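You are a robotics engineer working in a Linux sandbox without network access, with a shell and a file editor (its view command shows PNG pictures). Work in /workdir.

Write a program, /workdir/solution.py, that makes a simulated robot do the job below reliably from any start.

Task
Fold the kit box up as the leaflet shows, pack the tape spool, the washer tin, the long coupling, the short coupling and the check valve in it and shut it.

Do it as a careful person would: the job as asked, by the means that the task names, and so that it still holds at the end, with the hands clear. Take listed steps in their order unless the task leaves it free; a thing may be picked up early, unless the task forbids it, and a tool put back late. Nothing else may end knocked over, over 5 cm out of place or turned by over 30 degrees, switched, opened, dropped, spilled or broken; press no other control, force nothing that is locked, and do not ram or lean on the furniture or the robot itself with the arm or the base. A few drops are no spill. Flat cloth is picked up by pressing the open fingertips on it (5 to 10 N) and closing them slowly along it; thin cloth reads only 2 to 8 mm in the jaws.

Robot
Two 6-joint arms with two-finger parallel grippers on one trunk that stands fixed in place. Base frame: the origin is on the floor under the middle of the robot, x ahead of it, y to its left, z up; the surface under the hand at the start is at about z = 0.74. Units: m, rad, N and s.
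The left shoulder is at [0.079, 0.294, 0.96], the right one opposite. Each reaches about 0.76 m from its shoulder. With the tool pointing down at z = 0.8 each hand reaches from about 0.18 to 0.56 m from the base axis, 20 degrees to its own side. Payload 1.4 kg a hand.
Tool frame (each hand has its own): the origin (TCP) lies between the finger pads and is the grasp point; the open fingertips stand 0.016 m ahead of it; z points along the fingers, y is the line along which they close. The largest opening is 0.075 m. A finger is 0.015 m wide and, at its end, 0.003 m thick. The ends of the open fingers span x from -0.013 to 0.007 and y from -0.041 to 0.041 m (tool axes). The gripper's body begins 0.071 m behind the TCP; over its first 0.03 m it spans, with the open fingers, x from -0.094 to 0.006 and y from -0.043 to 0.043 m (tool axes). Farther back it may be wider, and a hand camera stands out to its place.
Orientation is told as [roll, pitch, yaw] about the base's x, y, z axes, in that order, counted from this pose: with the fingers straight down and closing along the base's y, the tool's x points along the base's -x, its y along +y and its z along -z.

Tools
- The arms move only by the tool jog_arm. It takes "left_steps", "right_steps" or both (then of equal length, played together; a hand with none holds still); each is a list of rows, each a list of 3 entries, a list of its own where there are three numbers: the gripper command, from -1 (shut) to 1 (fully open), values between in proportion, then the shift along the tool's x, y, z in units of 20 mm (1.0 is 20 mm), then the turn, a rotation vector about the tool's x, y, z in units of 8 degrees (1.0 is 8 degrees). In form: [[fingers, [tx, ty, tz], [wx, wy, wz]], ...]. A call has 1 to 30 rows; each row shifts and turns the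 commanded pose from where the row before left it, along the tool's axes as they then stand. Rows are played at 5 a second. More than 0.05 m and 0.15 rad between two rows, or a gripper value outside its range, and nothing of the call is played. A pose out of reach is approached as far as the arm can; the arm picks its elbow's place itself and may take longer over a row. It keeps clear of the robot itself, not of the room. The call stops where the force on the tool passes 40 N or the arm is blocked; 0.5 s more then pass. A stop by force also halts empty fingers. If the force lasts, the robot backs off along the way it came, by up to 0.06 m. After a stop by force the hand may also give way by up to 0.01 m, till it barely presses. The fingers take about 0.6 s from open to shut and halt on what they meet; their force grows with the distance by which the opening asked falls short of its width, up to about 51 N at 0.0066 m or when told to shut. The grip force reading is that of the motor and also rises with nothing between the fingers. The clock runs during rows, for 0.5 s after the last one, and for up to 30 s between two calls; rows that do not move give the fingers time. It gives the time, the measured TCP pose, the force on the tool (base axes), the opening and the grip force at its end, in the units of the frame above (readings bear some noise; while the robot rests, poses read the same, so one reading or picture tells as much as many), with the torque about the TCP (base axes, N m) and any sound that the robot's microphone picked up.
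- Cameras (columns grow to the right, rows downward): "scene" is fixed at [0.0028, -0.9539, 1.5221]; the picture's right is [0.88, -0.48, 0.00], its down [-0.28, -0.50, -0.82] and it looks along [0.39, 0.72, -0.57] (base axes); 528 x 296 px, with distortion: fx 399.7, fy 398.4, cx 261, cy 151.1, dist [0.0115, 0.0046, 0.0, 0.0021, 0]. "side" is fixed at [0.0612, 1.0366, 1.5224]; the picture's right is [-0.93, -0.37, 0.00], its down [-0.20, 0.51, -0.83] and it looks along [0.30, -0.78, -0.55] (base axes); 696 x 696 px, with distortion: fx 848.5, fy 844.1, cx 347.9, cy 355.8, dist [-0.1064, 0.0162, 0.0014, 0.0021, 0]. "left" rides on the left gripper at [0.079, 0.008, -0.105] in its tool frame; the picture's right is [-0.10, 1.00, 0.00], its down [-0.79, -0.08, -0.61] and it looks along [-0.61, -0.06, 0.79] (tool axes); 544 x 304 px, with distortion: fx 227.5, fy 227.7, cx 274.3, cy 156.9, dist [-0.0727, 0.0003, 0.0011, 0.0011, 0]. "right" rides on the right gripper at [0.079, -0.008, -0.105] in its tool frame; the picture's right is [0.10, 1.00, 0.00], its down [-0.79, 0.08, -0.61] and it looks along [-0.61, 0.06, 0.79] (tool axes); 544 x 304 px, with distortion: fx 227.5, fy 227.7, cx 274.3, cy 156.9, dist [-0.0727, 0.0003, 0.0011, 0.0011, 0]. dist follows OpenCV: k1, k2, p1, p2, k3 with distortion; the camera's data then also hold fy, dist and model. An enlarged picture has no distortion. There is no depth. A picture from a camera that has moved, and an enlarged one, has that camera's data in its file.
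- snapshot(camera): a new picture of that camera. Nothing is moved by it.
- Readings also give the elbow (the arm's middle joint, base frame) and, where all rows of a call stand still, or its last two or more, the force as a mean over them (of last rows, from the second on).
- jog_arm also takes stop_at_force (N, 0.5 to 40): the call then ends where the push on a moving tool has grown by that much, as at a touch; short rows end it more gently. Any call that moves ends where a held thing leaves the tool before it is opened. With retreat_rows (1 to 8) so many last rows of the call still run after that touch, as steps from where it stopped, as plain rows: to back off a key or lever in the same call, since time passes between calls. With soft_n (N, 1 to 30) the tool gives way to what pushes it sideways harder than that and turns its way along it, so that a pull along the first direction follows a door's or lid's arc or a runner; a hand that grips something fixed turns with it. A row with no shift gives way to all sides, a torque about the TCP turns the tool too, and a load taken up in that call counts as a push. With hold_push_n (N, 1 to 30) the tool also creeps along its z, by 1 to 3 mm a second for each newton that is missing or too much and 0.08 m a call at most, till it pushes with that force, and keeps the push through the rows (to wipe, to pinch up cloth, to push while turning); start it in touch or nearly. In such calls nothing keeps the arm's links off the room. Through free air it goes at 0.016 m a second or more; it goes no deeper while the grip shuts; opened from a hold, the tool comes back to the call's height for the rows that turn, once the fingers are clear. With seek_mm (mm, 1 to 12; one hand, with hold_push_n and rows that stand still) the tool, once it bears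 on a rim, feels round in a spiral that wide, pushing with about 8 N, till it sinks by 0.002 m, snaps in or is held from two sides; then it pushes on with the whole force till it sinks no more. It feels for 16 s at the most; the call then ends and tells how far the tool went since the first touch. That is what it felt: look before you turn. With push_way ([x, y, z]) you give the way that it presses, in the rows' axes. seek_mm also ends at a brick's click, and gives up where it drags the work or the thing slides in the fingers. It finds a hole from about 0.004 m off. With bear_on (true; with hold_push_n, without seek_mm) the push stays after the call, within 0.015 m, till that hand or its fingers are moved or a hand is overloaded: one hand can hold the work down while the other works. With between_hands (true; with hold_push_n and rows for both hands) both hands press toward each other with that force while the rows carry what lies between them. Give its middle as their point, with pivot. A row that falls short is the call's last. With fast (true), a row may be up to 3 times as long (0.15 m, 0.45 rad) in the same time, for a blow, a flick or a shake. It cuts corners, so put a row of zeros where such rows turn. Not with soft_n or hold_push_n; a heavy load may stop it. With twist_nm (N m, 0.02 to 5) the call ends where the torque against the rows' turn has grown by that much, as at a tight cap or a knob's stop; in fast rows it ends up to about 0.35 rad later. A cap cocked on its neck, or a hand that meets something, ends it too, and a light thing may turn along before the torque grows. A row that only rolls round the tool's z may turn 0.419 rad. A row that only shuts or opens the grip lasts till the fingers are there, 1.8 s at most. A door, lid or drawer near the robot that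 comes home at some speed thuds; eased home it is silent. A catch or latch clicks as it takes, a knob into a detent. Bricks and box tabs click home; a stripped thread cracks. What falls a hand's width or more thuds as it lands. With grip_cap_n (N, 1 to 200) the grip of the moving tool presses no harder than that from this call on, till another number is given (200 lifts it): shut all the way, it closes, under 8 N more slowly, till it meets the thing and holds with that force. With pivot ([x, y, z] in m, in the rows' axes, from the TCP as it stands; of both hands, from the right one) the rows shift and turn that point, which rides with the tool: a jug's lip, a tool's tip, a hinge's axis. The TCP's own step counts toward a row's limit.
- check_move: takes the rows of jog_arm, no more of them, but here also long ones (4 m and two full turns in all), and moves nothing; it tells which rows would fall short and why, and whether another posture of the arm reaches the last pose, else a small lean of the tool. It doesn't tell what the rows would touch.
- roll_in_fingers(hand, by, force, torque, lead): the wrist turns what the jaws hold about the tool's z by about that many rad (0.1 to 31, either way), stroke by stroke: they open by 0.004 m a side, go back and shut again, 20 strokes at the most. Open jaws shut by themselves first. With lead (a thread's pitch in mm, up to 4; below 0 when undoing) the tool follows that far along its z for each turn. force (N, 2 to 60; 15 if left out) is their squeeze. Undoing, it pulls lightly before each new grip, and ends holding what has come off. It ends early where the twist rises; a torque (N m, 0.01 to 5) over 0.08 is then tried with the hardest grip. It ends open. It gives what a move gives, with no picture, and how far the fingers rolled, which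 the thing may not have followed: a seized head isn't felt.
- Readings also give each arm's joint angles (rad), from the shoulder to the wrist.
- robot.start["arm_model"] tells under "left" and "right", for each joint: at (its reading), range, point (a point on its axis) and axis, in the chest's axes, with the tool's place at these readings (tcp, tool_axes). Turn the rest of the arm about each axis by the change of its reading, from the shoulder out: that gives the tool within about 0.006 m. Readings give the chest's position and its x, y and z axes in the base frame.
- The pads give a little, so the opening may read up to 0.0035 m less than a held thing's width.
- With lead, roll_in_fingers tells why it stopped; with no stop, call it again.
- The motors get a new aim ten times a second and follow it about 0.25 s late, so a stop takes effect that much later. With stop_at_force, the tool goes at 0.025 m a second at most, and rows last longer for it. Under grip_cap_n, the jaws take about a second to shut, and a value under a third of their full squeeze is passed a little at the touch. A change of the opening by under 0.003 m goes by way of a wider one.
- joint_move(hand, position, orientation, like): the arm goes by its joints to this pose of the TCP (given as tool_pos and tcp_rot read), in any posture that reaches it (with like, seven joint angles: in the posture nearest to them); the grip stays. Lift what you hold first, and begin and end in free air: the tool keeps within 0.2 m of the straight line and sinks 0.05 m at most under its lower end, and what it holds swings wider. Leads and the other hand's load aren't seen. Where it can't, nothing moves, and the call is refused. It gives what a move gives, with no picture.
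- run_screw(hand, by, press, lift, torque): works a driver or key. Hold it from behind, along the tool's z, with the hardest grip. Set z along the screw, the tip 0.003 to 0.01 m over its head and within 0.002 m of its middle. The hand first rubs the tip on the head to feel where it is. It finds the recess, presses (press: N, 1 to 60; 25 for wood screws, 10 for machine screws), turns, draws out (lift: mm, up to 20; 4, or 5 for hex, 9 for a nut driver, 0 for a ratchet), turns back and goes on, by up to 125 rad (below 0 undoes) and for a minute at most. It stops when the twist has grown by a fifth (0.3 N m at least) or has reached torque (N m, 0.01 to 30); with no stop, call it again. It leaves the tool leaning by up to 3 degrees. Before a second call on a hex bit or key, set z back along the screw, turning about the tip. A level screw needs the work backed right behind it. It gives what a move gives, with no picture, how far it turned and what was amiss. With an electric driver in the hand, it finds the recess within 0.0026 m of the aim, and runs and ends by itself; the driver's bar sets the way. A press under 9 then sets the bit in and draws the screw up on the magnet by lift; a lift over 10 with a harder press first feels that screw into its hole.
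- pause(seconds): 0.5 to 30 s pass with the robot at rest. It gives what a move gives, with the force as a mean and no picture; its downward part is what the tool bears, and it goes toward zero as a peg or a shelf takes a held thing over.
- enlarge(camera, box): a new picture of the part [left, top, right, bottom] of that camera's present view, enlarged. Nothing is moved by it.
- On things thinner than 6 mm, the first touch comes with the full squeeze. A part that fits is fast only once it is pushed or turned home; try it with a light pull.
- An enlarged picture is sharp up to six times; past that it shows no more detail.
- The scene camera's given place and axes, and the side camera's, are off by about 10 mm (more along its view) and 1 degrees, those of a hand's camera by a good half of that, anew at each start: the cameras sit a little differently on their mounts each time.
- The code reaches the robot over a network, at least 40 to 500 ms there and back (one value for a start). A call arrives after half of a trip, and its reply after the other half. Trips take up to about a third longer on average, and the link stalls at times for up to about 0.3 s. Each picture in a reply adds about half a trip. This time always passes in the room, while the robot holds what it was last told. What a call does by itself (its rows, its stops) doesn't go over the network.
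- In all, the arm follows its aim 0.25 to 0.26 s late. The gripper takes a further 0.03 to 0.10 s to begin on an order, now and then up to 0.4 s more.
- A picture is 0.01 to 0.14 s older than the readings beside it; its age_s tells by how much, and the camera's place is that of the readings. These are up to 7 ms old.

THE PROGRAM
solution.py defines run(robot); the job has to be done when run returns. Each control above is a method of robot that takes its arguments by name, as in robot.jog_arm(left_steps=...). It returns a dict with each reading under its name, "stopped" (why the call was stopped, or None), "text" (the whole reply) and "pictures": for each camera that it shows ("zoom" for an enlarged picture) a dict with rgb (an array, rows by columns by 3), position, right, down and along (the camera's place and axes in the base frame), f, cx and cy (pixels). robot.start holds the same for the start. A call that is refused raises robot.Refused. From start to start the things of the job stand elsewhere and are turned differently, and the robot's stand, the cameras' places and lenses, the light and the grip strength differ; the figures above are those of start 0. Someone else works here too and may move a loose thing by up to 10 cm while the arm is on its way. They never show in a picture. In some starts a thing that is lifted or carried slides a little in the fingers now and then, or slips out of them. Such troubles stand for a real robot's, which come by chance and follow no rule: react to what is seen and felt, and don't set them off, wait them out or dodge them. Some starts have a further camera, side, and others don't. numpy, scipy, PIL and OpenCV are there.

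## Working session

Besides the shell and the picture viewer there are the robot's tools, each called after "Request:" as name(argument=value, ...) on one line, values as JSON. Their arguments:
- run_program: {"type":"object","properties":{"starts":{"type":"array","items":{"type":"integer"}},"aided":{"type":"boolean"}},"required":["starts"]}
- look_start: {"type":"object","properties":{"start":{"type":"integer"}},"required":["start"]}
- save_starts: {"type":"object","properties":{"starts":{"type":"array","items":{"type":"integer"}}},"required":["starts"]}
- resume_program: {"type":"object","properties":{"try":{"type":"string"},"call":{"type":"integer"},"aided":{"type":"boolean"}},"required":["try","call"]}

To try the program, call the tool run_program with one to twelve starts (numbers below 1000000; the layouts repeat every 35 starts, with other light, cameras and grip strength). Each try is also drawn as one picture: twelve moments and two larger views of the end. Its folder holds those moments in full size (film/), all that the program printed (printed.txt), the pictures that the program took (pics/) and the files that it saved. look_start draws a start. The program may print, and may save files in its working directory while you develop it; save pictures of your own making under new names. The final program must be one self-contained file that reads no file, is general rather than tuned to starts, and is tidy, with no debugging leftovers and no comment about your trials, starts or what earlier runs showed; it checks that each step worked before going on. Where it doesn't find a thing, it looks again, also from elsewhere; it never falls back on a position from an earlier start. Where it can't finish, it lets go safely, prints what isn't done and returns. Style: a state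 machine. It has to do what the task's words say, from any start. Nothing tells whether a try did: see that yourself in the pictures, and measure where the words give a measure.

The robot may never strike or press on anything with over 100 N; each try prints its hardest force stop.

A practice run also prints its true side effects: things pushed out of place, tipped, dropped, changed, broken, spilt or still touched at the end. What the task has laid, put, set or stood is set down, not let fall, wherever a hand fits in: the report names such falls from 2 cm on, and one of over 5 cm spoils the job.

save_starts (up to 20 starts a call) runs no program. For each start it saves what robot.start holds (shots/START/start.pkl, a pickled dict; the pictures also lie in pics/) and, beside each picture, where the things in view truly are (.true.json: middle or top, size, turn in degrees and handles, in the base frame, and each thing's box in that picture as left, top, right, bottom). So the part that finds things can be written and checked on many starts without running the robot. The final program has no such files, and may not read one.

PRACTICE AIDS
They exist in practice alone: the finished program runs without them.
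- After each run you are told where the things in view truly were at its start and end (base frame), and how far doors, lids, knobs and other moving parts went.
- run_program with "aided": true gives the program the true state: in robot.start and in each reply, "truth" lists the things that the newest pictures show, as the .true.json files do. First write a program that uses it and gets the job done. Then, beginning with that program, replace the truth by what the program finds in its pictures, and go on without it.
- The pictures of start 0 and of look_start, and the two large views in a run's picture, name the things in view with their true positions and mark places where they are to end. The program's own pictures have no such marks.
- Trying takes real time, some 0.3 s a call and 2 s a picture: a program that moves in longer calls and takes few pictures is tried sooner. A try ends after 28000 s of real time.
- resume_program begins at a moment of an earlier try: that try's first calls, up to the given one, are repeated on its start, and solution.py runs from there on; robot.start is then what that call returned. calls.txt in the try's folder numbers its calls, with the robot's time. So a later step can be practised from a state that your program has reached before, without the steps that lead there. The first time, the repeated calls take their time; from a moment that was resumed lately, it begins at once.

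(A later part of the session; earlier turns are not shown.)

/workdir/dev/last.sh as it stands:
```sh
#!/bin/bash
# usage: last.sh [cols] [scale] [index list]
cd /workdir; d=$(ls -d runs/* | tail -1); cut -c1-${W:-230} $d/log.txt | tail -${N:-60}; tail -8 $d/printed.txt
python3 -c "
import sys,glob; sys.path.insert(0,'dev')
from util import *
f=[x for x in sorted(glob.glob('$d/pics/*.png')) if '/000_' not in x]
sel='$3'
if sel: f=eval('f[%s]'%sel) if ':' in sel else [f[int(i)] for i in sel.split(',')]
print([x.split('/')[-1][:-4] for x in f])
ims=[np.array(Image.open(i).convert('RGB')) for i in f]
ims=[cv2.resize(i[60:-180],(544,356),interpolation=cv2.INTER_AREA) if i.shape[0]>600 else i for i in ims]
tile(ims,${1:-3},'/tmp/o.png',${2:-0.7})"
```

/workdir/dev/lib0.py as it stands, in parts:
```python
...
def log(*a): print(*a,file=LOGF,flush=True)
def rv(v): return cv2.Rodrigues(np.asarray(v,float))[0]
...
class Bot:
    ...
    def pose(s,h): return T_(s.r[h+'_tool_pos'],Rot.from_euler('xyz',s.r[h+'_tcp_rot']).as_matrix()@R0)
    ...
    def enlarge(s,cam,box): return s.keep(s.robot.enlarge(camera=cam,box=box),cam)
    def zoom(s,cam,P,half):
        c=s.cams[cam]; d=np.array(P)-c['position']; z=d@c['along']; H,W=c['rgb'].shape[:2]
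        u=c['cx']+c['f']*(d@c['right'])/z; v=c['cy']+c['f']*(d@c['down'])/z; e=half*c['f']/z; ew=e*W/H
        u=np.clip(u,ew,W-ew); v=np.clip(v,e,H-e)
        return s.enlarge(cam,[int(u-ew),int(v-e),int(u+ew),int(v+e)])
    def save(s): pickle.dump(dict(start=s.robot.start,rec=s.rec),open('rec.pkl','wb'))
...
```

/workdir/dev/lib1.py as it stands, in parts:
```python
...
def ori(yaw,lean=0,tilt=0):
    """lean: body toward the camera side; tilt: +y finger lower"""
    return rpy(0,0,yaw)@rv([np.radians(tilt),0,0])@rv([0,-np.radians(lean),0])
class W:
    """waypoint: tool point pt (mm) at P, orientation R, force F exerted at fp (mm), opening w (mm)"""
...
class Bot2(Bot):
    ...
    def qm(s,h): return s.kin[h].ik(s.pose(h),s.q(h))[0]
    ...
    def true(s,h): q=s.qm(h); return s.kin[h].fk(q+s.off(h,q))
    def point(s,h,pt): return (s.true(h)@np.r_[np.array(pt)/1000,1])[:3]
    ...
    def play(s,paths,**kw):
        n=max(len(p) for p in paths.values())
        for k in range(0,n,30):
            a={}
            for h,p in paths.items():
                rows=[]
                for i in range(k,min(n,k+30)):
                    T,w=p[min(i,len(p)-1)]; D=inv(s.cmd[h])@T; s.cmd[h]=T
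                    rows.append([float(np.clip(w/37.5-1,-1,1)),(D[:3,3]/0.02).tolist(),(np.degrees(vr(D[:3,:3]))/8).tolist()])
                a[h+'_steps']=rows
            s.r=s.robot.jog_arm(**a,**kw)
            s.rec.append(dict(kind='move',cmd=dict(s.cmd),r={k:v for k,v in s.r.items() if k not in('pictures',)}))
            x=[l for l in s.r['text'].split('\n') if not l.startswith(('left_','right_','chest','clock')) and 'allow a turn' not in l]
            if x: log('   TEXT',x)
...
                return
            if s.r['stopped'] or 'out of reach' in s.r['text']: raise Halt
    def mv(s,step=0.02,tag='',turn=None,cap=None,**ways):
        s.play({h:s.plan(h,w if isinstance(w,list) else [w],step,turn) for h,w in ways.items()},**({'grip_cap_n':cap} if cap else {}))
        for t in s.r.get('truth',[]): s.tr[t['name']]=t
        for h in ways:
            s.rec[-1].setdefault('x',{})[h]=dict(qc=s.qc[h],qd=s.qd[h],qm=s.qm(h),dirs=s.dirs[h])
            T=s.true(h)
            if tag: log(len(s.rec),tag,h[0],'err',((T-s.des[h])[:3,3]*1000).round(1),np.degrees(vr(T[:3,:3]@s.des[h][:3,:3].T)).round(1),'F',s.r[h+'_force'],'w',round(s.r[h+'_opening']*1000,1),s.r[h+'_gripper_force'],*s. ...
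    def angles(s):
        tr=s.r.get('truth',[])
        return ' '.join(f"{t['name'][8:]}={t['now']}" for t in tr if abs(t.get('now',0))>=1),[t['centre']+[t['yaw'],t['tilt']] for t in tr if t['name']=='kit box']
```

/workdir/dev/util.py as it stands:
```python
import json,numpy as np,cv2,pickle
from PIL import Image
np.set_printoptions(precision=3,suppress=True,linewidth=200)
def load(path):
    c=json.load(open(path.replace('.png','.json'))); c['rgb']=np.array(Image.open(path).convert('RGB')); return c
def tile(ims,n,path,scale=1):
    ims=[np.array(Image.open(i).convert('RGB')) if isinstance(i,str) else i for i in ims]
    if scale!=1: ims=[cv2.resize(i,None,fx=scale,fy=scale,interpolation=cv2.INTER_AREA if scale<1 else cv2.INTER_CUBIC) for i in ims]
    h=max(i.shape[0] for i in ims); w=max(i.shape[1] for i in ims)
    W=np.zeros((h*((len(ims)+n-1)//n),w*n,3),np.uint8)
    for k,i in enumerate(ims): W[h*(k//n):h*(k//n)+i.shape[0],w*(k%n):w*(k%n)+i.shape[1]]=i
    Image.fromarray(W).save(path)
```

```bash
cd /workdir; python3 - <<'E'
s=open('dev/lib1.py').read()
s=s.replace("""            if s.r['stopped'] or 'out of reach' in s.r['text']: raise Halt
""","""            if s.r['stopped'] and 'left the tool' in s.r['text']:
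                for h in s.kin:
                    s.cmd[h]=s.pose(h); s.qc[h]=s.qd[h]=s.qm(h); s.des[h]=s.true(h); s.F[h]=np.zeros(6)
                return
            if s.r['stopped'] or 'out of reach' in s.r['text']: raise Halt
""")
open('dev/lib1.py','w').write(s)
E
cat > dev/e2.py <<'E'
def run(robot):
    b=Bot2(robot); B=np.array([0.3983,-0.1157,0.74]); bx=lambda x,y,z:B+np.array([x,y,z])/1000
    pic=lambda:b.zoom('side',bx(0,0,30),0.2)
    hz=lambda:b.enlarge('right',[150,50,400,190])
    ang=lambda n='right side':b.tr['kit box '+n]['now']
    try:
        Y=-30; d=4; w=64; X=91.5-d; R=ori(90,0,-2.6); tb=lambda w:(-1.5,w/2,16)
        b.mv(right=W(bx(X,Y,50),R,tb(w),w=w))
        for tmax in (24,40,40):
            th=np.radians(ang()); 
            if th>0.75: break
            b.mv(right=W(bx(X,Y,10),R,tb(w),w=w),step=.01,tag='hover')
            b.mv(right=[W(bx(X,Y,3),R,tb(w)),W(bx(X,Y,1),R,tb(w),F=(0,0,-8),fp=(0,15,16)),W(bx(X,Y,1),R,tb(w),F=(0,0,-16),fp=(0,15,16))],step=.004,tag='press')
            w1=50*np.cos(th)
            b.mv(right=[W(bx(X,Y,1),R,tb(w1+d),F=(0,0,-16),fp=(0,15,16),w=0)]*5,cap=8,tag='squeeze')
            def st(t):
                a=np.radians(t)
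                return W(bx(X+2,Y,1+3*np.sin(a)),ori(90,0,t),tb(w1),F=(0,0,-16),M=(0,-.13,0))
            b.mv(right=[st(t) for t in range(0,tmax+1,4)],turn=.08,tag=f'tilt{tmax}'); hz()
            x=st(tmax); x.w=64; b.mv(right=[x]*3,tag='open')
            for t in (2,10): b.r=robot.pause(seconds=t); log(b.angles())
            b.mv(right=[W(bx(X,Y,10),ori(90,0,t),tb(70),w=70) for t in range(tmax,-1,-8)],tag='back')
        X=88; R=ori(90,0,0)
        b.mv(right=[W(bx(X,Y,8),R,tb(60),w=60),W(bx(X,Y,1),R,tb(60),F=(0,0,-14))],step=.004,tag='press')
        b.mv(right=[W(bx(X,Y,1),R,tb(w),F=(0,0,-14),w=w) for w in range(56,-1,-4)],cap=12,tag='close'); hz()
        for t in (0,15,30,45):
            b.mv(right=[W(bx(91.5,Y,8),ori(90),w=0)]*3,cap=25)
            arc=lambda t:W(bx(91.5,Y,1.5),ori(90,0,t),(0,0,23),F=(0,0,-4))
            b.mv(right=[arc(a) for a in range(0,t+1,5)],turn=.06,tag=f'over{t}')
            b.mv(right=[W(bx(91.5,Y,12),ori(90,0,a),w=30) for a in range(t,-1,-5)]*1+[W(bx(91.5,Y,12),ori(90),w=70)]*3,tag='free')
        for t in (2,10,20,30): b.r=robot.pause(seconds=t); log(b.angles())
        pic()
    except Halt: pass
    finally: b.save()
E
cat dev/lib0.py dev/lib1.py dev/e2.py > solution.py
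```

```text
(no output)
```

Request:
run_program(starts=[13], aided=true)

```text
start 13: the program ran to its end; ended at 204 s after 48 calls; force stops 0; side effects: none; picture: runs/014_start13/film.png
truly, at the start (base frame, m): kit box middle [0.398, -0.116, 0.741], turned 0.0 degrees; tape spool middle [0.275, 0.282, 0.748], turned 92.0 degrees; kit box inside top [0.398, -0.114, 0.743], turned 0.0 degrees; washer tin middle [0.341, 0.249, 0.75], turned -176.0 degrees; long coupling middle [0.299, -0.309, 0.761], turned 121.0 degrees; short coupling middle [0.243, -0.447, 0.754], turned 141.0 degrees; check valve middle [0.304, -0.366, 0.752], turned -172.0 degrees; kit box left front ear middle [0.28, -0.217, 0.741], turned to 0.0 degrees (shut 90.0, open 0.0); kit box inner wall middle [0.397, -0.275, 0.741], turned to 0.0 degrees (shut 90.0, open 0.0); kit box wall top middle [0.397, -0.247, 0.741], turned to 0.0 degrees (shut 90.0, open 0.0); kit box front wall middle [0.397, -0.218, 0.741], turned to 0.0 degrees (shut 90.0, open 0.0); kit box left side middle [0.281, -0.115, 0.741], turned to -0.0 degrees (shut 90.0, open 0.0); kit box right front ear middle [0.515, -0.219, 0.741], turned to -0.0 degrees (shut 90.0, open 0.0); kit box lid flap middle [0.4, 0.176, 0.741], turned to 0.0 degrees (shut 90.0, open 0.0); kit box right side middle [0.515, -0.116, 0.742], turned to -0.0 degrees (shut 90.0, open 0.0); kit box left back ear middle [0.282, -0.013, 0.741], turned to 0.0 degrees (shut 90.0, open 0.0)
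truly, at the end (base frame, m): kit box middle [0.355, -0.116, 0.745], turned 2.0 degrees; tape spool middle [0.275, 0.282, 0.748], turned 92.0 degrees; kit box inside top [0.355, -0.114, 0.746], turned 2.0 degrees; washer tin middle [0.341, 0.249, 0.75], turned -176.0 degrees; long coupling middle [0.293, -0.317, 0.761], turned 129.0 degrees; short coupling middle [0.243, -0.447, 0.754], turned 141.0 degrees; check valve middle [0.304, -0.366, 0.752], turned -172.0 degrees; kit box right side middle [0.471, -0.112, 0.752], turned to 15.9 degrees (shut 90.0, open 0.0); kit box right front ear middle [0.474, -0.214, 0.755], turned to 0.1 degrees (shut 90.0, open 0.0); kit box right back ear middle [0.467, -0.01, 0.748], turned to 0.3 degrees (shut 90.0, open 0.0); kit box front wall middle [0.358, -0.218, 0.749], turned to 2.4 degrees (shut 90.0, open 0.0); kit box wall top middle [0.359, -0.247, 0.752], turned to 0.7 degrees (shut 90.0, open 0.0); kit box inner wall middle [0.36, -0.275, 0.754], turned to 0.5 degrees (shut 90.0, open 0.0); kit box back wall middle [0.351, -0.014, 0.742], turned to 1.2 degrees (shut 90.0, open 0.0); leaflet middle [0.679, -0.001, 0.873], turned -84.0 degrees; kit box right lid wing middle [0.454, 0.09, 0.742], turned to 1.3 degrees (shut 90.0, open 0.0)
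truly, parts that move: kit box left front ear turns from 90 (shut) to 0 (open) degrees: 0 at the start, 0 to 0 on the way, 0 at the end; kit box inner wall turns from 90 (shut) to 0 (open) degrees: 0 at the start, 0 to 0.5 on the way, 0.5 at the end; kit box wall top turns from 90 (shut) to 0 (open) degrees: 0 at the start, 0 to 0.7 on the way, 0.7 at the end; kit box front wall turns from 90 (shut) to 0 (open) degrees: 0 at the start, 0 to 2.4 on the way, 2.4 at the end; kit box left side turns from 90 (shut) to 0 (open) degrees: -0 at the start, -0 to 0.1 on the way, 0.1 at the end; kit box right front ear turns from 90 (shut) to 0 (open) degrees: -0 at the start, -0 to 0.1 on the way, 0.1 at the end; kit box lid flap turns from 90 (shut) to 0 (open) degrees: 0 at the start, 0 to 0 on the way, 0 at the end; kit box right side turns from 90 (shut) to 0 (open) degrees: -0 at the start, -0 to 56.6 on the way, 15.9 at the end
```

```bash
cd /workdir; bash dev/last.sh 3 0.7
```

```text
2 hover r err [-1.8  0.9 -0.9] [ 0.1  0.2 -0. ] F [-1.1, -1.4, 1.9] w 64.0 0.1  [[0.398, -0.116, 0.741, 0.0, 0]]
3 press r err [-2.2  2.  -5. ] [-0.3  0.1  0.3] F [4.3, 2.6, 18.4] w 63.7 0.0  [[0.398, -0.116, 0.741, 0.0, 0]]
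4 squeeze r err [ 0.8  2.5 -3.9] [-0.1 -0.4  0.1] F [6.8, 3.0, 13.2] w 48.6 7.1  [[0.399, -0.116, 0.742, 0.0, 0]]
5 tilt24 r err [-5.4  2.8 -7.8] [0.4 1.6 0.3] F [3.6, 2.1, 12.0] w 34.2 0.1  [[0.4, -0.116, 0.742, 0.0, 0]]
7 open r err [ 8.1  2.2 -1. ] [ 0.3 -2.5 -0.7] F [3.7, 2.2, 9.8] w 63.4 0.0  [[0.404, -0.117, 0.741, 1.0, 0]]
('', [[0.404, -0.116, 0.741, 1.0, 0]])
('', [[0.403, -0.116, 0.742, 0.0, 0]])
8 back r err [1.3 1.8 0.3] [-0.1 -0.7 -0.4] F [-9.1, -3.9, 1.4] w 69.4 0.1  [[0.392, -0.115, 0.742, 0.0, 0]]
9 hover r err [0.4 1.6 0.7] [-0.2 -0.4  0.1] F [-11.2, -4.0, 1.3] w 63.4 0.2  [[0.392, -0.115, 0.742, 0.0, 0]]
10 press r err [-2.1  1.6 -5.5] [ 0.2  0.2 -0. ] F [-3.4, -0.7, 16.9] w 63.4 0.0  [[0.392, -0.115, 0.742, 0.0, 0]]
11 squeeze r err [-1.6  4.  -4.1] [ 0.7  0.3 -0. ] F [3.3, 1.6, 13.1] w 45.4 10.7  [[0.395, -0.115, 0.742, 0.0, 0]]
12 tilt40 r err [-6.   3.5 -5.7] [0.6 2.  0.6] F [1.7, 1.6, 14.4] w 45.4 10.4 right side=41.7 [[0.395, -0.115, 0.741, 0.0, 0]]
14 open r err [-2.   3.6 -1.9] [0.5 0.6 0.6] F [1.5, 1.4, 14.3] w 63.4 0.0 right side=16.7 [[0.395, -0.115, 0.741, 0.0, 0]]
('right side=16.7', [[0.395, -0.115, 0.741, 0.0, 0]])
('right side=16.7', [[0.395, -0.115, 0.741, 0.0, 0]])
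15 back r err [2.3 0.7 0.5] [-0.  -0.7 -0.3] F [-9.4, -4.1, 0.4] w 70.4 0.0 right side=16.7 [[0.391, -0.115, 0.741, -1.0, 0]]
16 hover r err [-0.4  1.3  0.4] [-0.1 -0.5 -0. ] F [-11.6, -4.6, 1.5] w 63.4 0.0 right side=16.7 [[0.391, -0.115, 0.741, -1.0, 0]]
17 press r err [-2.1  0.7 -5.1] [0.2 0.5 0.1] F [-3.6, -0.9, 16.3] w 63.4 0.1 right side=11.0 [[0.391, -0.115, 0.742, -1.0, 0]]
18 squeeze r err [-1.8  3.1 -4. ] [0.9 0.4 0.2] F [2.9, 1.7, 14.1] w 45.4 11.6 right side=8.3 [[0.394, -0.115, 0.743, -1.0, 1]]
19 tilt40 r err [-6.5  2.6 -4.9] [0.1 2.2 0.6] F [0.7, 2.5, 15.1] w 45.4 11.4 right side=49.2 [[0.394, -0.115, 0.741, -1.0, 0]]
21 open r err [-3.2  3.3 -1.3] [0.1 0.6 0.5] F [1.0, 1.5, 14.9] w 63.4 0.0 right side=21.3 [[0.394, -0.115, 0.742, -1.0, 0]]
('right side=21.3', [[0.394, -0.115, 0.742, -1.0, 0]])
('right side=21.3', [[0.394, -0.115, 0.741, -1.0, 0]])
22 back r err [2.5 0.2 1. ] [-0.2 -0.5  0. ] F [-10.2, -5.2, 0.1] w 70.4 0.0 right side=21.3 [[0.393, -0.115, 0.742, -1.0, 0]]
23 press r err [-6.   0.4 -5.4] [-0.5  1.3  0.2] F [7.5, 2.2, 16.4] w 60.2 0.1 right side=21.3 [[0.393, -0.115, 0.742, -1.0, 0]]
24 close r err [16.2  0.8 -1.8] [ 1.8 -2.8 -0.3] F [7.1, 0.3, 9.8] w 45.1 9.7 right side=27.9 [[0.394, -0.115, 0.741, -1.0, 0]]
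27 over0 r err [-2.7  3.1 13.3] [ 0.1  0.8 -0.3] F [4.5, 2.5, 6.4] w 13.4 19.9 right side=56.6 [[0.376, -0.114, 0.741, 1.0, 0]]
28 free r err [-0.4  4.  11. ] [ 0.5  0.2 -0.4] F [1.3, 0.7, -1.2] w 70.1 0.1 right side=25.6 [[0.367, -0.113, 0.742, 0.0, 0]]
30 over15 r err [-5.1  3.4 14.2] [ 0.4  0.7 -0.4] F [3.6, 2.5, 10.9] w 19.5 21.7 right side=52.0 [[0.368, -0.114, 0.741, 0.0, 0]]
31 free r err [ 0.2 -0.4  1. ] [-0.2 -0.1 -0.1] F [-8.4, -3.6, 1.1] w 69.4 0.1 right side=19.3 [[0.365, -0.113, 0.741, 0.0, 0]]
33 over30 r err [-9.2 -1.7 -5.7] [-1.1  2.3  0.1] F [2.1, 3.1, 2.9] w 0.0 45.2 right side=7.2 back wall=2.0 right lid wing=1.1 [[0.356, -0.114, 0.753, -1.0, 7]]
34 free r err [ 0.8 -0.5  0.8] [-0.2 -0.3 -0.1] F [-8.6, -3.4, 1.2] w 70.1 0.1 right side=17.7 right lid wing=1.3 [[0.357, -0.111, 0.741, 0.0, 0]]
36 over45 r err [-9.3 -2.5 -6.3] [-1.4  2.2  0.1] F [-1.6, 1.3, 7.1] w 0.0 45.4 right side=6.3 back wall=1.6 right lid wing=1.3 [[0.348, -0.116, 0.752, 0.0, 6]]
37 free r err [0.8 0.3 0.3] [-0.5 -0.1 -0.1] F [-9.0, -4.2, 0.4] w 70.1 0.1 right side=15.9 front wall=2.4 back wall=1.2 right lid wing=1.3 [[0.355, -0.116, 0.745, 2.0, 2]]
('right side=15.9 front wall=2.4 back wall=1.2 right lid wing=1.3', [[0.355, -0.116, 0.745, 2.0, 2]])
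('right side=15.9 front wall=2.4 back wall=1.2 right lid wing=1.3', [[0.355, -0.116, 0.745, 2.0, 2]])
('right side=15.9 front wall=2.4 back wall=1.2 right lid wing=1.3', [[0.355, -0.116, 0.745, 2.0, 2]])
('right side=15.9 front wall=2.4 back wall=1.2 right lid wing=1.3', [[0.355, -0.116, 0.745, 2.0, 2]])
['008_zoom', '021_zoom', '034_zoom', '044_zoom', '069_zoom']
```

```bash
cd /workdir
cat > dev/e2.py <<'E'
def run(robot):
    b=Bot2(robot); B=np.array([0.3983,-0.1157,0.74]); bx=lambda x,y,z:B+np.array([x,y,z])/1000
    pic=lambda:b.zoom('side',bx(0,0,30),0.2)
    hz=lambda:b.enlarge('right',[150,50,400,190])
    ang=lambda n='right side':b.tr['kit box '+n]['now']
    try:
        Y=-30; d=8; w=68; X=91.5-d; R=ori(90,0,-3); tb=lambda w:(-1.5,w/2,16)
        b.mv(right=W(bx(X,Y,50),R,tb(w),w=w))
        for tmax in (40,40,40):
            if ang()>10: break
            b.mv(right=W(bx(X,Y,10),R,tb(w),w=w),step=.01,tag='hover')
            b.mv(right=[W(bx(X,Y,3),R,tb(w)),W(bx(X,Y,1),R,tb(w),F=(0,0,-8),fp=(0,5,16)),W(bx(X,Y,1),R,tb(w),F=(0,0,-12),fp=(0,5,16))],step=.004,tag='press')
            b.mv(right=[W(bx(X+5,Y,1),R,tb(51),F=(0,0,-12),fp=(0,0,16),w=0)]*5,cap=12,tag='squeeze')
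            def st(t):
                a=np.radians(t)
                return W(bx(91.5,Y,1+3*np.sin(a)),ori(90,0,t),tb(48),F=(0,0,-12),M=(0,-.13,0))
            b.mv(right=[st(t) for t in range(0,tmax+1,4)],turn=.08,tag=f'tilt{tmax}'); hz()
            x=st(tmax); x.w=64; b.mv(right=[x]*3+[W(bx(X,Y,30),ori(90,0,tmax),tb(64)),W(bx(X,Y,70),ori(90,0,tmax),tb(64))],tag='open')
        B[:2]=b.tr['kit box']['centre'][:2]
        RL=ori(-80,15)
        b.mv(left=[W(bx(-50,30,60),RL,w=0),W(bx(-50,30,8),RL)],right=[W(bx(165,Y,50),ori(90,0,35),w=0),W(bx(155,Y,6),ori(90,0,35))],tag='pre')
        b.mv(left=[W(bx(-50,30,3),RL),W(bx(-50,30,1),RL,F=(0,0,-18))],step=.004,tag='hold')
        def push(a,r,t):
            c,s_=np.cos(np.radians(a)),np.sin(np.radians(a))
            return W(bx(91.5+r*c+1.5*s_,Y,1.5+r*s_-1.5*c),ori(90,0,t),(-1.5,3,16))
        b.mv(right=[push(15,38,35),push(30,38,35),push(45,38,30)],step=.006,tag='p45'); pic()
        b.mv(right=[push(a,38,20) for a in (60,75,90)],step=.006,tag='p90'); pic()
        for top in (90,105,120,135,150,165,175):
            b.mv(right=[push(a,38,20) for a in list(range(60,top,15))+[top]],step=.008,tag=f'p{top}')
            b.mv(right=[push(top-8,38,20)],step=.008,tag=f'  less')
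            b.mv(right=[push(a,38,20) for a in range(top-15,29,-15)],step=.015,tag=f'  rest')
        pic()
        b.mv(right=W(bx(140,Y,90),ori(90)),left=W(bx(-50,30,90),RL),tag='end')
    except Halt: pass
    finally: b.save()
E
cat dev/lib0.py dev/lib1.py dev/e2.py > solution.py
```

```text
(no output)
```

Request:
run_program(starts=[13], aided=true)

```text
start 13: the program ran to its end; ended at 58 s after 20 calls; force stops 0; side effects: none; picture: runs/015_start13/film.png
truly, at the start (base frame, m): kit box middle [0.398, -0.116, 0.741], turned 0.0 degrees; tape spool middle [0.275, 0.282, 0.748], turned 92.0 degrees; kit box inside top [0.398, -0.114, 0.743], turned 0.0 degrees; washer tin middle [0.341, 0.249, 0.75], turned -176.0 degrees; long coupling middle [0.299, -0.309, 0.761], turned 121.0 degrees; short coupling middle [0.243, -0.447, 0.754], turned 141.0 degrees; check valve middle [0.304, -0.366, 0.752], turned -172.0 degrees; kit box left front ear middle [0.28, -0.217, 0.741], turned to 0.0 degrees (shut 90.0, open 0.0); kit box inner wall middle [0.397, -0.275, 0.741], turned to 0.0 degrees (shut 90.0, open 0.0); kit box wall top middle [0.397, -0.247, 0.741], turned to 0.0 degrees (shut 90.0, open 0.0); kit box front wall middle [0.397, -0.218, 0.741], turned to 0.0 degrees (shut 90.0, open 0.0); kit box left side middle [0.281, -0.115, 0.741], turned to -0.0 degrees (shut 90.0, open 0.0); kit box right front ear middle [0.515, -0.219, 0.741], turned to -0.0 degrees (shut 90.0, open 0.0); kit box lid flap middle [0.4, 0.176, 0.741], turned to 0.0 degrees (shut 90.0, open 0.0); kit box right side middle [0.515, -0.116, 0.742], turned to -0.0 degrees (shut 90.0, open 0.0); kit box left back ear middle [0.282, -0.013,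 0.741], turned to 0.0 degrees (shut 90.0, open 0.0)
truly, at the end (base frame, m): kit box middle [0.366, -0.114, 0.742], turned -7.0 degrees; tape spool middle [0.275, 0.282, 0.748], turned 92.0 degrees; kit box inside top [0.366, -0.112, 0.743], turned -7.0 degrees; washer tin middle [0.341, 0.249, 0.75], turned -176.0 degrees; long coupling middle [0.296, -0.312, 0.761], turned 128.0 degrees; short coupling middle [0.243, -0.447, 0.754], turned 141.0 degrees; check valve middle [0.304, -0.366, 0.752], turned -172.0 degrees; kit box right side middle [0.482, -0.127, 0.742], turned to -0.1 degrees (shut 90.0, open 0.0); kit box right front ear middle [0.47, -0.229, 0.742], turned to 0.8 degrees (shut 90.0, open 0.0); kit box left back ear middle [0.262, 0.001, 0.742], turned to 0.2 degrees (shut 90.0, open 0.0); kit box right back ear middle [0.494, -0.026, 0.742], turned to 0.2 degrees (shut 90.0, open 0.0); kit box back wall middle [0.378, -0.012, 0.742], turned to -0.0 degrees (shut 90.0, open 0.0); kit box left lid wing middle [0.284, 0.1, 0.742], turned to 0.0 degrees (shut 90.0, open 0.0); kit box lid middle [0.389, 0.084, 0.742], turned to 0.0 degrees (shut 90.0, open 0.0); kit box left side middle [0.25, -0.1, 0.742], turned to 0.0 degrees (shut 90.0, open 0.0); kit box front wall middle [0.354, -0.215, 0.742], turned to 0.0 degrees (shut 90.0, open 0.0)
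truly, parts that move: kit box left front ear turns from 90 (shut) to 0 (open) degrees: 0 at the start, 0 to 0 on the way, 0 at the end; kit box inner wall turns from 90 (shut) to 0 (open) degrees: 0 at the start, 0 to 0 on the way, 0 at the end; kit box wall top turns from 90 (shut) to 0 (open) degrees: 0 at the start, 0 to 0 on the way, 0 at the end; kit box front wall turns from 90 (shut) to 0 (open) degrees: 0 at the start, 0 to 0.1 on the way, 0 at the end; kit box left side turns from 90 (shut) to 0 (open) degrees: -0 at the start, -0 to -0 on the way, 0 at the end; kit box right front ear turns from 90 (shut) to 0 (open) degrees: -0 at the start, -0 to 0.8 on the way, 0.8 at the end; kit box lid flap turns from 90 (shut) to 0 (open) degrees: 0 at the start, 0 to 0 on the way, 0 at the end; kit box right side turns from 90 (shut) to 0 (open) degrees: -0 at the start, -0.1 to -0 on the way, -0.1 at the end
```

```bash
cd /workdir; bash dev/last.sh 3 0.7
```

```text
2 hover r err [-1.1  1.5  0.2] [ 0.   0.2 -0. ] F [-0.5, -1.0, 2.0] w 67.8 0.1  [[0.398, -0.116, 0.741, 0.0, 0]]
3 press r err [-2.6  1.8 -3.6] [-0.6  0.2  0.4] F [4.4, 2.5, 15.4] w 67.8 0.0  [[0.398, -0.116, 0.741, 0.0, 0]]
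4 squeeze r err [ 2.7  3.2 -2.3] [-0.  -1.3  0.3] F [1.4, 0.7, 7.4] w 35.5 2.6  [[0.395, -0.115, 0.742, -1.0, 0]]
5 tilt40 r err [-11.1   1.4 -18.6] [0.4 3.4 0.8] F [4.9, 2.9, 4.6] w 0.0 32.7  [[0.385, -0.114, 0.742, -2.0, 0]]
7 open r err [0.2 0.5 0.6] [-0.3 -0.5 -0.5] F [0.3, -0.9, -3.4] w 63.4 0.2  [[0.373, -0.113, 0.742, -4.0, 0]]
8 hover r err [0.9 3.5 0.9] [-0.1 -0.4 -0.2] F [-7.4, -2.5, 0.7] w 68.5 0.1  [[0.373, -0.113, 0.742, -4.0, 0]]
9 press r err [-3.   2.8 -3.8] [0.2 0.5 0.1] F [4.2, 3.3, 16.1] w 68.2 0.1  [[0.373, -0.113, 0.742, -4.0, 0]]
10 squeeze r err [-4.5  5.1 -3.3] [ 0.9  0.8 -0. ] F [8.0, 3.6, 12.0] w 37.1 0.0  [[0.376, -0.113, 0.741, -4.0, 0]]
11 tilt40 r err [-12.9   4.  -18.2] [0.8 3.4 1.4] F [5.0, 2.7, 5.8] w 0.0 0.0  [[0.379, -0.114, 0.742, -4.0, 0]]
13 open r err [-0.1 -0.8 -2.8] [-0.1 -0.2 -0.4] F [0.2, -1.3, -2.5] w 63.7 0.1  [[0.368, -0.114, 0.742, -6.0, 0]]
14 hover r err [ 0.1  1.5 -2.9] [-0.2 -0.4 -0.1] F [-10.5, -4.1, 1.0] w 67.8 0.2  [[0.368, -0.114, 0.742, -6.0, 0]]
15 press r err [-4.9  1.1 -3.5] [-0.   0.7  0.1] F [0.2, 1.1, 13.6] w 67.5 0.0  [[0.368, -0.114, 0.742, -6.0, 0]]
16 squeeze r err [-7.1  4.3 -3.4] [ 0.6  1.1 -0.2] F [1.6, 0.1, 9.6] w 33.9 0.0  [[0.371, -0.114, 0.741, -5.0, 0]]
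17 tilt40 r err [-15.4   3.  -18.2] [0.4 3.9 1. ] F [3.3, 2.1, 5.5] w 0.0 0.0  [[0.373, -0.114, 0.741, -5.0, 0]]
19 open r err [ 0.8 -0.2 -1. ] [-0.4 -0.3 -0.5] F [0.7, -0.5, -2.6] w 63.7 0.0  [[0.363, -0.114, 0.741, -7.0, 0]]
   TEXT ['left hand out of reach, approached as far as the arm can: row 22 (row 22: the arm would meet the other arm; short by 0.016 m and 0.052 rad)']
['008_zoom', '017_zoom', '025_zoom']
```

```bash
cd /workdir; cat > dev/e2.py <<'E'
def run(robot):
    b=Bot2(robot)
    for t in robot.start['truth']: b.tr[t['name']]=t
    ang=lambda n='right side':b.tr['kit box '+n]['now']
    try:
        Y=0; ta=lambda w:(-1.5,-w/2,16); tb=lambda w:(-1.5,w/2,16)
        for e,g,P,cap in [(0,4,20,11),(-1,4,20,11),(1,4,20,11),(-2,4,20,11),(2,4,20,11),(0,1,20,11),(0,7,20,11),(-3,4,20,11),(0,4,15,9),(0,4,25,14),(-1,2,20,11),(-1,6,20,11)]:
            k=b.tr['kit box']; B=np.r_[k['centre'][:2],.74]; yaw=k['yaw']; RB=rv([0,0,np.radians(yaw)]); bx=lambda x,y,z:B+RB@np.array([x,y,z])/1000
            O=lambda t:ori(90+yaw,0,t+e); X=142.2+g; w=73; t0=-5.5
            log('TRY',e,g,P,cap)
            b.mv(right=[W(bx(X,Y,20),O(t0),ta(w),w=w),W(bx(X,Y,8),O(t0),ta(w))],step=.02)
            b.mv(right=[W(bx(X,Y,0),O(t0),ta(w)),W(bx(X,Y,-2),O(t0),ta(w),F=(0,0,-P/2)),W(bx(X,Y,-3),O(t0),ta(w),F=(0,0,-P))],step=.004,tag='press')
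            b.mv(right=[W(bx(X,Y,-3),O(t0+.8*i),ta(max(58,w-3.5*i)),F=(0,0,-P),fp=(0,-33+min(i,6)*10,16),w=w-3.5*i) for i in range(1,9)],cap=cap,tag='roll')
            w1=b.r['right_opening']*1000; PB=b.point('right',tb(w1))
            if b.r['right_gripper_force']>4:
                b.mv(right=[W(PB,O(t),tb(w1),F=(0,0,-P),M=(0,-.13,0),w=w1-8) for t in (4,8)],turn=.08,tag='tilt')
                b.mv(right=[W(PB,O(t),tb(w1),F=(0,0,-P)) for t in (4,-1)],turn=.08)
            b.mv(right=[W(PB,O(-1),tb(w1),F=(0,0,-4),w=w1+5),W(PB+[0,0,.004],O(-1),tb(w1)),W(PB+[0,0,.02],O(-1),tb(w1))])
    except Halt: pass
    finally: b.save()
E
cat dev/lib0.py dev/lib1.py dev/e2.py > solution.py
```

```text
(no output)
```

Request:
run_program(starts=[13], aided=true)

```text
start 13: the program ran to its end; ended at 97 s after 42 calls; force stops 0; side effects: none; picture: runs/016_start13/film.png
truly, at the start (base frame, m): kit box middle [0.398, -0.116, 0.741], turned 0.0 degrees; tape spool middle [0.275, 0.282, 0.748], turned 92.0 degrees; kit box inside top [0.398, -0.114, 0.743], turned 0.0 degrees; washer tin middle [0.341, 0.249, 0.75], turned -176.0 degrees; long coupling middle [0.299, -0.309, 0.761], turned 121.0 degrees; short coupling middle [0.243, -0.447, 0.754], turned 141.0 degrees; check valve middle [0.304, -0.366, 0.752], turned -172.0 degrees; kit box left front ear middle [0.28, -0.217, 0.741], turned to 0.0 degrees (shut 90.0, open 0.0); kit box inner wall middle [0.397, -0.275, 0.741], turned to 0.0 degrees (shut 90.0, open 0.0); kit box wall top middle [0.397, -0.247, 0.741], turned to 0.0 degrees (shut 90.0, open 0.0); kit box front wall middle [0.397, -0.218, 0.741], turned to 0.0 degrees (shut 90.0, open 0.0); kit box left side middle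 [0.281, -0.115, 0.741], turned to -0.0 degrees (shut 90.0, open 0.0); kit box right front ear middle [0.515, -0.219, 0.741], turned to -0.0 degrees (shut 90.0, open 0.0); kit box lid flap middle [0.4, 0.176, 0.741], turned to 0.0 degrees (shut 90.0, open 0.0); kit box right side middle [0.515, -0.116, 0.742], turned to -0.0 degrees (shut 90.0, open 0.0); kit box left back ear middle [0.282, -0.013, 0.741], turned to 0.0 degrees (shut 90.0, open 0.0)
truly, at the end (base frame, m): kit box middle [0.395, -0.115, 0.741], turned 0.0 degrees; tape spool middle [0.275, 0.282, 0.748], turned 92.0 degrees; kit box inside top [0.395, -0.114, 0.743], turned 0.0 degrees; washer tin middle [0.341, 0.249, 0.75], turned -176.0 degrees; long coupling middle [0.298, -0.31, 0.761], turned 121.0 degrees; short coupling middle [0.243, -0.447, 0.754], turned 141.0 degrees; check valve middle [0.304, -0.366, 0.752], turned -172.0 degrees; kit box right side middle [0.512, -0.115, 0.743], turned to 2.7 degrees (shut 90.0, open 0.0); kit box right back ear middle [0.511, -0.013, 0.743], turned to 0.1 degrees (shut 90.0, open 0.0); kit box right front ear middle [0.512, -0.217, 0.743], turned to 0.1 degrees (shut 90.0, open 0.0); kit box back wall middle [0.394, -0.013, 0.742], turned to 0.0 degrees (shut 90.0, open 0.0); kit box front wall middle [0.395, -0.218, 0.742], turned to 0.2 degrees (shut 90.0, open 0.0); kit box wall top middle [0.395, -0.246, 0.742], turned to -0.0 degrees (shut 90.0, open 0.0); leaflet middle [0.679, -0.001, 0.873], turned -84.0 degrees; kit box right lid wing middle [0.5, 0.087, 0.742], turned to 0.0 degrees (shut 90.0, open 0.0); kit box inner wall middle [0.395, -0.275, 0.742], turned to -0.0 degrees (shut 90.0, open 0.0)
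truly, parts that move: kit box left front ear turns from 90 (shut) to 0 (open) degrees: 0 at the start, 0 to 0 on the way, 0 at the end; kit box inner wall turns from 90 (shut) to 0 (open) degrees: 0 at the start, 0 to 0 on the way, -0 at the end; kit box wall top turns from 90 (shut) to 0 (open) degrees: 0 at the start, 0 to 0 on the way, -0 at the end; kit box front wall turns from 90 (shut) to 0 (open) degrees: 0 at the start, 0 to 0.2 on the way, 0.2 at the end; kit box left side turns from 90 (shut) to 0 (open) degrees: -0 at the start, -0 to -0 on the way, -0 at the end; kit box right front ear turns from 90 (shut) to 0 (open) degrees: -0 at the start, -0 to 0.1 on the way, 0.1 at the end; kit box lid flap turns from 90 (shut) to 0 (open) degrees: 0 at the start, 0 to 0 on the way, 0 at the end; kit box right side turns from 90 (shut) to 0 (open) degrees: -0 at the start, -0 to 15.5 on the way, 2.7 at the end
```

```bash
cd /workdir; d=$(ls -d runs/* | tail -1); cut -c1-170 $d/log.txt
```

```text
TRY 0 4 20 11
2 press r err [-3.4  2.4 -4.8] [-0.   0.6  0.2] F [-0.2, -0.9, 19.5] w 74.9 0.1  [[0.398, -0.116, 0.741, 0.0, 0]]
3 roll r err [-3.1  2.1 -0.4] [ 0.5  0.6 -0.1] F [1.2, -0.7, 16.5] w 48.0 9.2 right side=2.9 [[0.397, -0.115, 0.741, 0.0, 0]]
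4 tilt r err [-0.7  0.4  0.1] [ 0.1  0.7 -0. ] F [5.9, 2.6, 19.5] w 48.0 8.3 right side=10.0 [[0.397, -0.115, 0.741, 0.0, 0]]
TRY -1 4 20 11
8 press r err [-2.   3.2 -6. ] [0.6 0.3 0.1] F [2.3, 2.6, 19.4] w 73.0 0.0  [[0.397, -0.115, 0.741, 0.0, 0]]
9 roll r err [-2.3  4.7 -1.6] [0.8 1.  0.3] F [5.9, 3.7, 18.6] w 50.6 15.9 right side=1.8 [[0.398, -0.115, 0.741, 0.0, 0]]
10 tilt r err [-1.   1.2  0.2] [0.4 0.3 0.3] F [4.9, 2.5, 19.7] w 50.2 13.5 right side=9.9 [[0.398, -0.115, 0.741, 0.0, 0]]
TRY 1 4 20 11
14 press r err [-5.1  0.  -4.8] [0.3 1.4 0.1] F [-2.7, -0.2, 20.5] w 73.0 0.0 right side=1.2 [[0.397, -0.115, 0.741, 0.0, 0]]
15 roll r err [-5.8  1.9  0.2] [0.7 1.6 0.1] F [5.2, 3.1, 20.0] w 56.6 13.9 right side=4.4 [[0.398, -0.115, 0.741, 0.0, 0]]
16 tilt r err [-0.9  0.8  0.5] [0.1 0.5 0. ] F [4.6, 1.9, 19.8] w 56.3 10.4 right side=14.0 [[0.398, -0.115, 0.741, 0.0, 0]]
TRY -2 4 20 11
20 press r err [-4.9  0.6 -4.8] [0.2 1.  0.1] F [-1.3, -0.2, 20.1] w 72.3 0.0  [[0.397, -0.115, 0.741, 0.0, 0]]
21 roll r err [-3.1  1.9 -2.6] [ 0.4  0.7 -0. ] F [6.2, 3.0, 18.6] w 48.6 12.4 right side=2.1 [[0.397, -0.115, 0.741, 0.0, 0]]
22 tilt r err [-0.7  0.8  0.5] [ 0.4  0.4 -0. ] F [5.6, 1.3, 20.0] w 48.6 11.4 right side=9.5 [[0.397, -0.115, 0.741, 0.0, 0]]
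TRY 2 4 20 11
26 press r err [-5.7 -1.1 -5.7] [0.  1.6 0.1] F [3.4, 1.6, 19.8] w 72.6 0.1  [[0.396, -0.116, 0.741, 0.0, 0]]
27 roll r err [-7.4  0.9  0.9] [0.4 2.  0.1] F [5.9, 3.1, 19.7] w 60.5 14.7 right side=4.9 [[0.397, -0.116, 0.741, 0.0, 0]]
28 tilt r err [-1.1  0.7  0.3] [0.3 0.6 0.2] F [4.3, 2.4, 19.2] w 59.8 11.1 right side=15.5 [[0.397, -0.116, 0.741, 0.0, 0]]
TRY 0 1 20 11
32 press r err [-4.9  0.4 -5. ] [0.1 0.8 0.2] F [-3.6, -1.2, 20.1] w 73.0 0.0 right side=1.6 [[0.396, -0.115, 0.741, 0.0, 0]]
33 roll r err [-4.5  2.6 -0.5] [0.5 1.1 0.3] F [5.7, 4.2, 20.5] w 56.3 12.6 right side=4.6 [[0.395, -0.115, 0.741, 0.0, 0]]
34 tilt r err [-0.8  0.9  0.5] [0.  0.2 0.2] F [5.7, 2.9, 19.3] w 56.0 9.8 right side=13.9 [[0.395, -0.115, 0.741, 0.0, 0]]
TRY 0 7 20 11
38 press r err [-3.6  0.7 -5.1] [0.2 0.9 0.1] F [-1.7, -0.1, 19.2] w 73.3 0.0 right side=2.7 [[0.394, -0.115, 0.741, 0.0, 0]]
39 roll r err [-5.4  2.4 -1.1] [0.6 1.4 0.1] F [5.8, 2.6, 18.6] w 50.9 14.2 right side=4.6 [[0.395, -0.115, 0.741, 0.0, 0]]
40 tilt r err [-1.   0.8  0.8] [0.  0.4 0. ] F [4.6, 2.1, 20.4] w 50.6 12.7 right side=13.2 [[0.395, -0.115, 0.741, 0.0, 0]]
TRY -3 4 20 11
UNREACHABLE right [ 0.5075 -0.1165  0.7812] 0.026015217369180194 [ 0.4492  1.5118  0.1267  1.5359  1.5065 -1.126 ]
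```

```bash
cd /workdir
cat > dev/e2.py <<'E'
def run(robot):
    b=Bot2(robot)
    for t in robot.start['truth']: b.tr[t['name']]=t
    B=np.array([0.3983,-0.1157,0.74]); bx=lambda x,y,z:B+np.array([x,y,z])/1000
    pic=lambda:b.zoom('side',bx(0,0,30),0.2)
    try:
        Y=0; ta=lambda w:(-1.5,-w/2,16); tb=lambda w:(-1.5,w/2,16); P=20
        O=lambda t:ori(90,0,t); X=142.2+3; w=73; t0=-5
        b.mv(right=[W(bx(X,Y,20),O(t0),ta(w),w=w),W(bx(X,Y,8),O(t0),ta(w))],step=.02)
        b.mv(right=[W(bx(X,Y,0),O(t0),ta(w)),W(bx(X,Y,-2),O(t0),ta(w),F=(0,0,-P/2)),W(bx(X,Y,-3),O(t0),ta(w),F=(0,0,-P))],step=.004,tag='press')
        b.mv(right=[W(bx(X,Y,-3),O(t0+.8*i),ta(max(58,w-3.5*i)),F=(0,0,-P),fp=(0,-33+min(i,6)*10,16),w=w-3.5*i) for i in range(1,9)],cap=11,tag='roll')
        w1=b.r['right_opening']*1000; PB=b.point('right',tb(w1))
        b.mv(right=[W(PB,O(t),tb(w1),F=(0,0,-P),M=(0,-.13,0),w=w1-14) for t in range(4,41,4)],turn=.08,tag='tilt')
        b.mv(right=[W(PB,O(40),tb(w1),F=(0,0,-4),w=w1+5),W(PB+[0,0,.01],O(40),tb(w1+5),w=w1+15),W(PB+[0,0,.06],O(40),tb(w1))],tag='off')
        Y=-30; RL=ori(-80,15)
        b.mv(right=[W(bx(165,Y,50),ori(90,0,35),w=0),W(bx(155,Y,6),ori(90,0,35))],tag='pre')
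        b.mv(left=[W(bx(-50,40,60),RL,w=0),W(bx(-50,40,8),RL)])
        b.mv(left=[W(bx(-50,40,3),RL),W(bx(-50,40,-1),RL,F=(0,0,-22))],step=.004,tag='hold')
        def push(a,r,t):
            c,s_=np.cos(np.radians(a)),np.sin(np.radians(a))
            return W(bx(91.5+r*c+1.5*s_,Y,1.5+r*s_-1.5*c),ori(90,0,t),(-1.5,3,16),F=np.array([-s_,0,c])*(4 if a>35 else 0))
        b.mv(right=[push(15,40,35),push(30,40,35),push(45,40,30)],step=.006,tag='p45'); pic()
        for top in (75,90,105,120,135,150,165,175):
            b.mv(right=[push(a,40,25) for a in list(range(60,top,15))+[top]],step=.008,tag=f'p{top}')
            if top in(90,135,175): pic()
            b.mv(right=[push(top-8,40,25)],step=.008,tag=f'  less')
            b.mv(right=[push(a,40,25) for a in range(top-15,24,-15)],step=.015,tag=f'  rest')
        pic()
        b.mv(right=W(bx(140,Y,90),ori(90,0,20)),left=W(bx(-50,30,90),RL),tag='end')
    except Halt: pass
    finally: b.save()
E
cat dev/lib0.py dev/lib1.py dev/e2.py > solution.py
```

```text
(no output)
```

Request:
run_program(starts=[13], aided=true)

```text
start 13: the program ran to its end; ended at 25 s after 7 calls; force stops 0; side effects: none; picture: runs/017_start13/film.png
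truly, at the start (base frame, m): kit box middle [0.398, -0.116, 0.741], turned 0.0 degrees; tape spool middle [0.275, 0.282, 0.748], turned 92.0 degrees; kit box inside top [0.398, -0.114, 0.743], turned 0.0 degrees; washer tin middle [0.341, 0.249, 0.75], turned -176.0 degrees; long coupling middle [0.299, -0.309, 0.761], turned 121.0 degrees; short coupling middle [0.243, -0.447, 0.754], turned 141.0 degrees; check valve middle [0.304, -0.366, 0.752], turned -172.0 degrees; kit box left front ear middle [0.28, -0.217, 0.741], turned to 0.0 degrees (shut 90.0, open 0.0); kit box inner wall middle [0.397, -0.275, 0.741], turned to 0.0 degrees (shut 90.0, open 0.0); kit box wall top middle [0.397, -0.247, 0.741], turned to 0.0 degrees (shut 90.0, open 0.0); kit box front wall middle [0.397, -0.218, 0.741], turned to 0.0 degrees (shut 90.0, open 0.0); kit box left side middle [0.281, -0.115, 0.741], turned to -0.0 degrees (shut 90.0, open 0.0); kit box right front ear middle [0.515, -0.219, 0.741], turned to -0.0 degrees (shut 90.0, open 0.0); kit box lid flap middle [0.4, 0.176, 0.741], turned to 0.0 degrees (shut 90.0, open 0.0); kit box right side middle [0.515, -0.116, 0.742], turned to -0.0 degrees (shut 90.0, open 0.0); kit box left back ear middle [0.282, -0.013, 0.741], turned to 0.0 degrees (shut 90.0, open 0.0)
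truly, at the end (base frame, m): kit box middle [0.403, -0.117, 0.742], turned 1.0 degrees; tape spool middle [0.275, 0.282, 0.748], turned 92.0 degrees; kit box inside top [0.403, -0.115, 0.743], turned 1.0 degrees; washer tin middle [0.341, 0.249, 0.75], turned -176.0 degrees; long coupling middle [0.299, -0.309, 0.761], turned 121.0 degrees; short coupling middle [0.243, -0.447, 0.754], turned 141.0 degrees; check valve middle [0.304, -0.366, 0.752], turned -172.0 degrees; kit box right side middle [0.52, -0.115, 0.744], turned to 5.1 degrees (shut 90.0, open 0.0); kit box right front ear middle [0.521, -0.217, 0.744], turned to 0.1 degrees (shut 90.0, open 0.0); kit box left back ear middle [0.284, -0.016, 0.742], turned to 0.0 degrees (shut 90.0, open 0.0); kit box back wall middle [0.401, -0.014, 0.741], turned to -0.0 degrees (shut 90.0, open 0.0); kit box left lid wing middle [0.293, 0.084, 0.741], turned to -0.0 degrees (shut 90.0, open 0.0); kit box right back ear middle [0.518, -0.013, 0.744], turned to 0.1 degrees (shut 90.0, open 0.0); kit box lid middle [0.4, 0.083, 0.741], turned to 0.0 degrees (shut 90.0, open 0.0); kit box front wall middle [0.404, -0.219, 0.742], turned to 0.0 degrees (shut 90.0, open 0.0); kit box left side middle [0.286, -0.118, 0.742], turned to -0.0 degrees (shut 90.0, open 0.0)
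truly, parts that move: kit box left front ear turns from 90 (shut) to 0 (open) degrees: 0 at the start, 0 to 0 on the way, 0 at the end; kit box inner wall turns from 90 (shut) to 0 (open) degrees: 0 at the start, 0 to 0 on the way, -0 at the end; kit box wall top turns from 90 (shut) to 0 (open) degrees: 0 at the start, 0 to 0 on the way, -0 at the end; kit box front wall turns from 90 (shut) to 0 (open) degrees: 0 at the start, 0 to 0 on the way, 0 at the end; kit box left side turns from 90 (shut) to 0 (open) degrees: -0 at the start, -0 to -0 on the way, -0 at the end; kit box right front ear turns from 90 (shut) to 0 (open) degrees: -0 at the start, -0 to 0.1 on the way, 0.1 at the end; kit box lid flap turns from 90 (shut) to 0 (open) degrees: 0 at the start, 0 to 0 on the way, 0 at the end; kit box right side turns from 90 (shut) to 0 (open) degrees: -0 at the start, -0 to 6.1 on the way, 5.1 at the end
```

```bash
cd /workdir; W=170 bash dev/last.sh 3 0.7
```

```text
2 press r err [-4.5  1.9 -4.9] [-0.2  1.1  0.2] F [1.3, -0.2, 19.7] w 74.9 0.1  [[0.398, -0.116, 0.741, 0.0, 0]]
3 roll r err [-4.9  1.2 -0.2] [ 0.3  1.3 -0.1] F [6.2, 2.8, 20.2] w 55.4 13.1 right side=2.9 [[0.398, -0.116, 0.741, 0.0, 0]]
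4 tilt r err [-10.1  -1.8  -6.6] [-0.8  2.1  0.1] F [-0.3, 1.9, 20.4] w 40.6 0.2 right side=6.1 [[0.399, -0.116, 0.741, 0.0, 0]]
5 off r err [ 0.4 -2.7  2.3] [-0.9 -0.9 -0.6] F [0.4, -1.7, -3.4] w 70.1 0.0 right side=6.1 [[0.399, -0.116, 0.741, 0.0, 0]]
6 pre r err [ 0.1 -2.4  5.3] [-0.2 -1.1 -1. ] F [-2.1, -1.0, 3.2] w 31.0 0.2 right side=1.9 [[0.402, -0.116, 0.742, 1.0, 0]]
   TEXT ['left hand out of reach, approached as far as the arm can: row 23 (row 23: the arm would meet the other arm; short by 0.02 m and 0.052 rad)']
[]Traceback (most recent call last):
  File "<string>", line 10, in <module>
    tile(ims,3,'/tmp/o.png',0.7)
    ~~~~^^^^^^^^^^^^^^^^^^^^^^^^
  File "/workdir/dev/util.py", line 9, in tile
    h=max(i.shape[0] for i in ims); w=max(i.shape[1] for i in ims)
ValueError: max() iterable argument is empty
```

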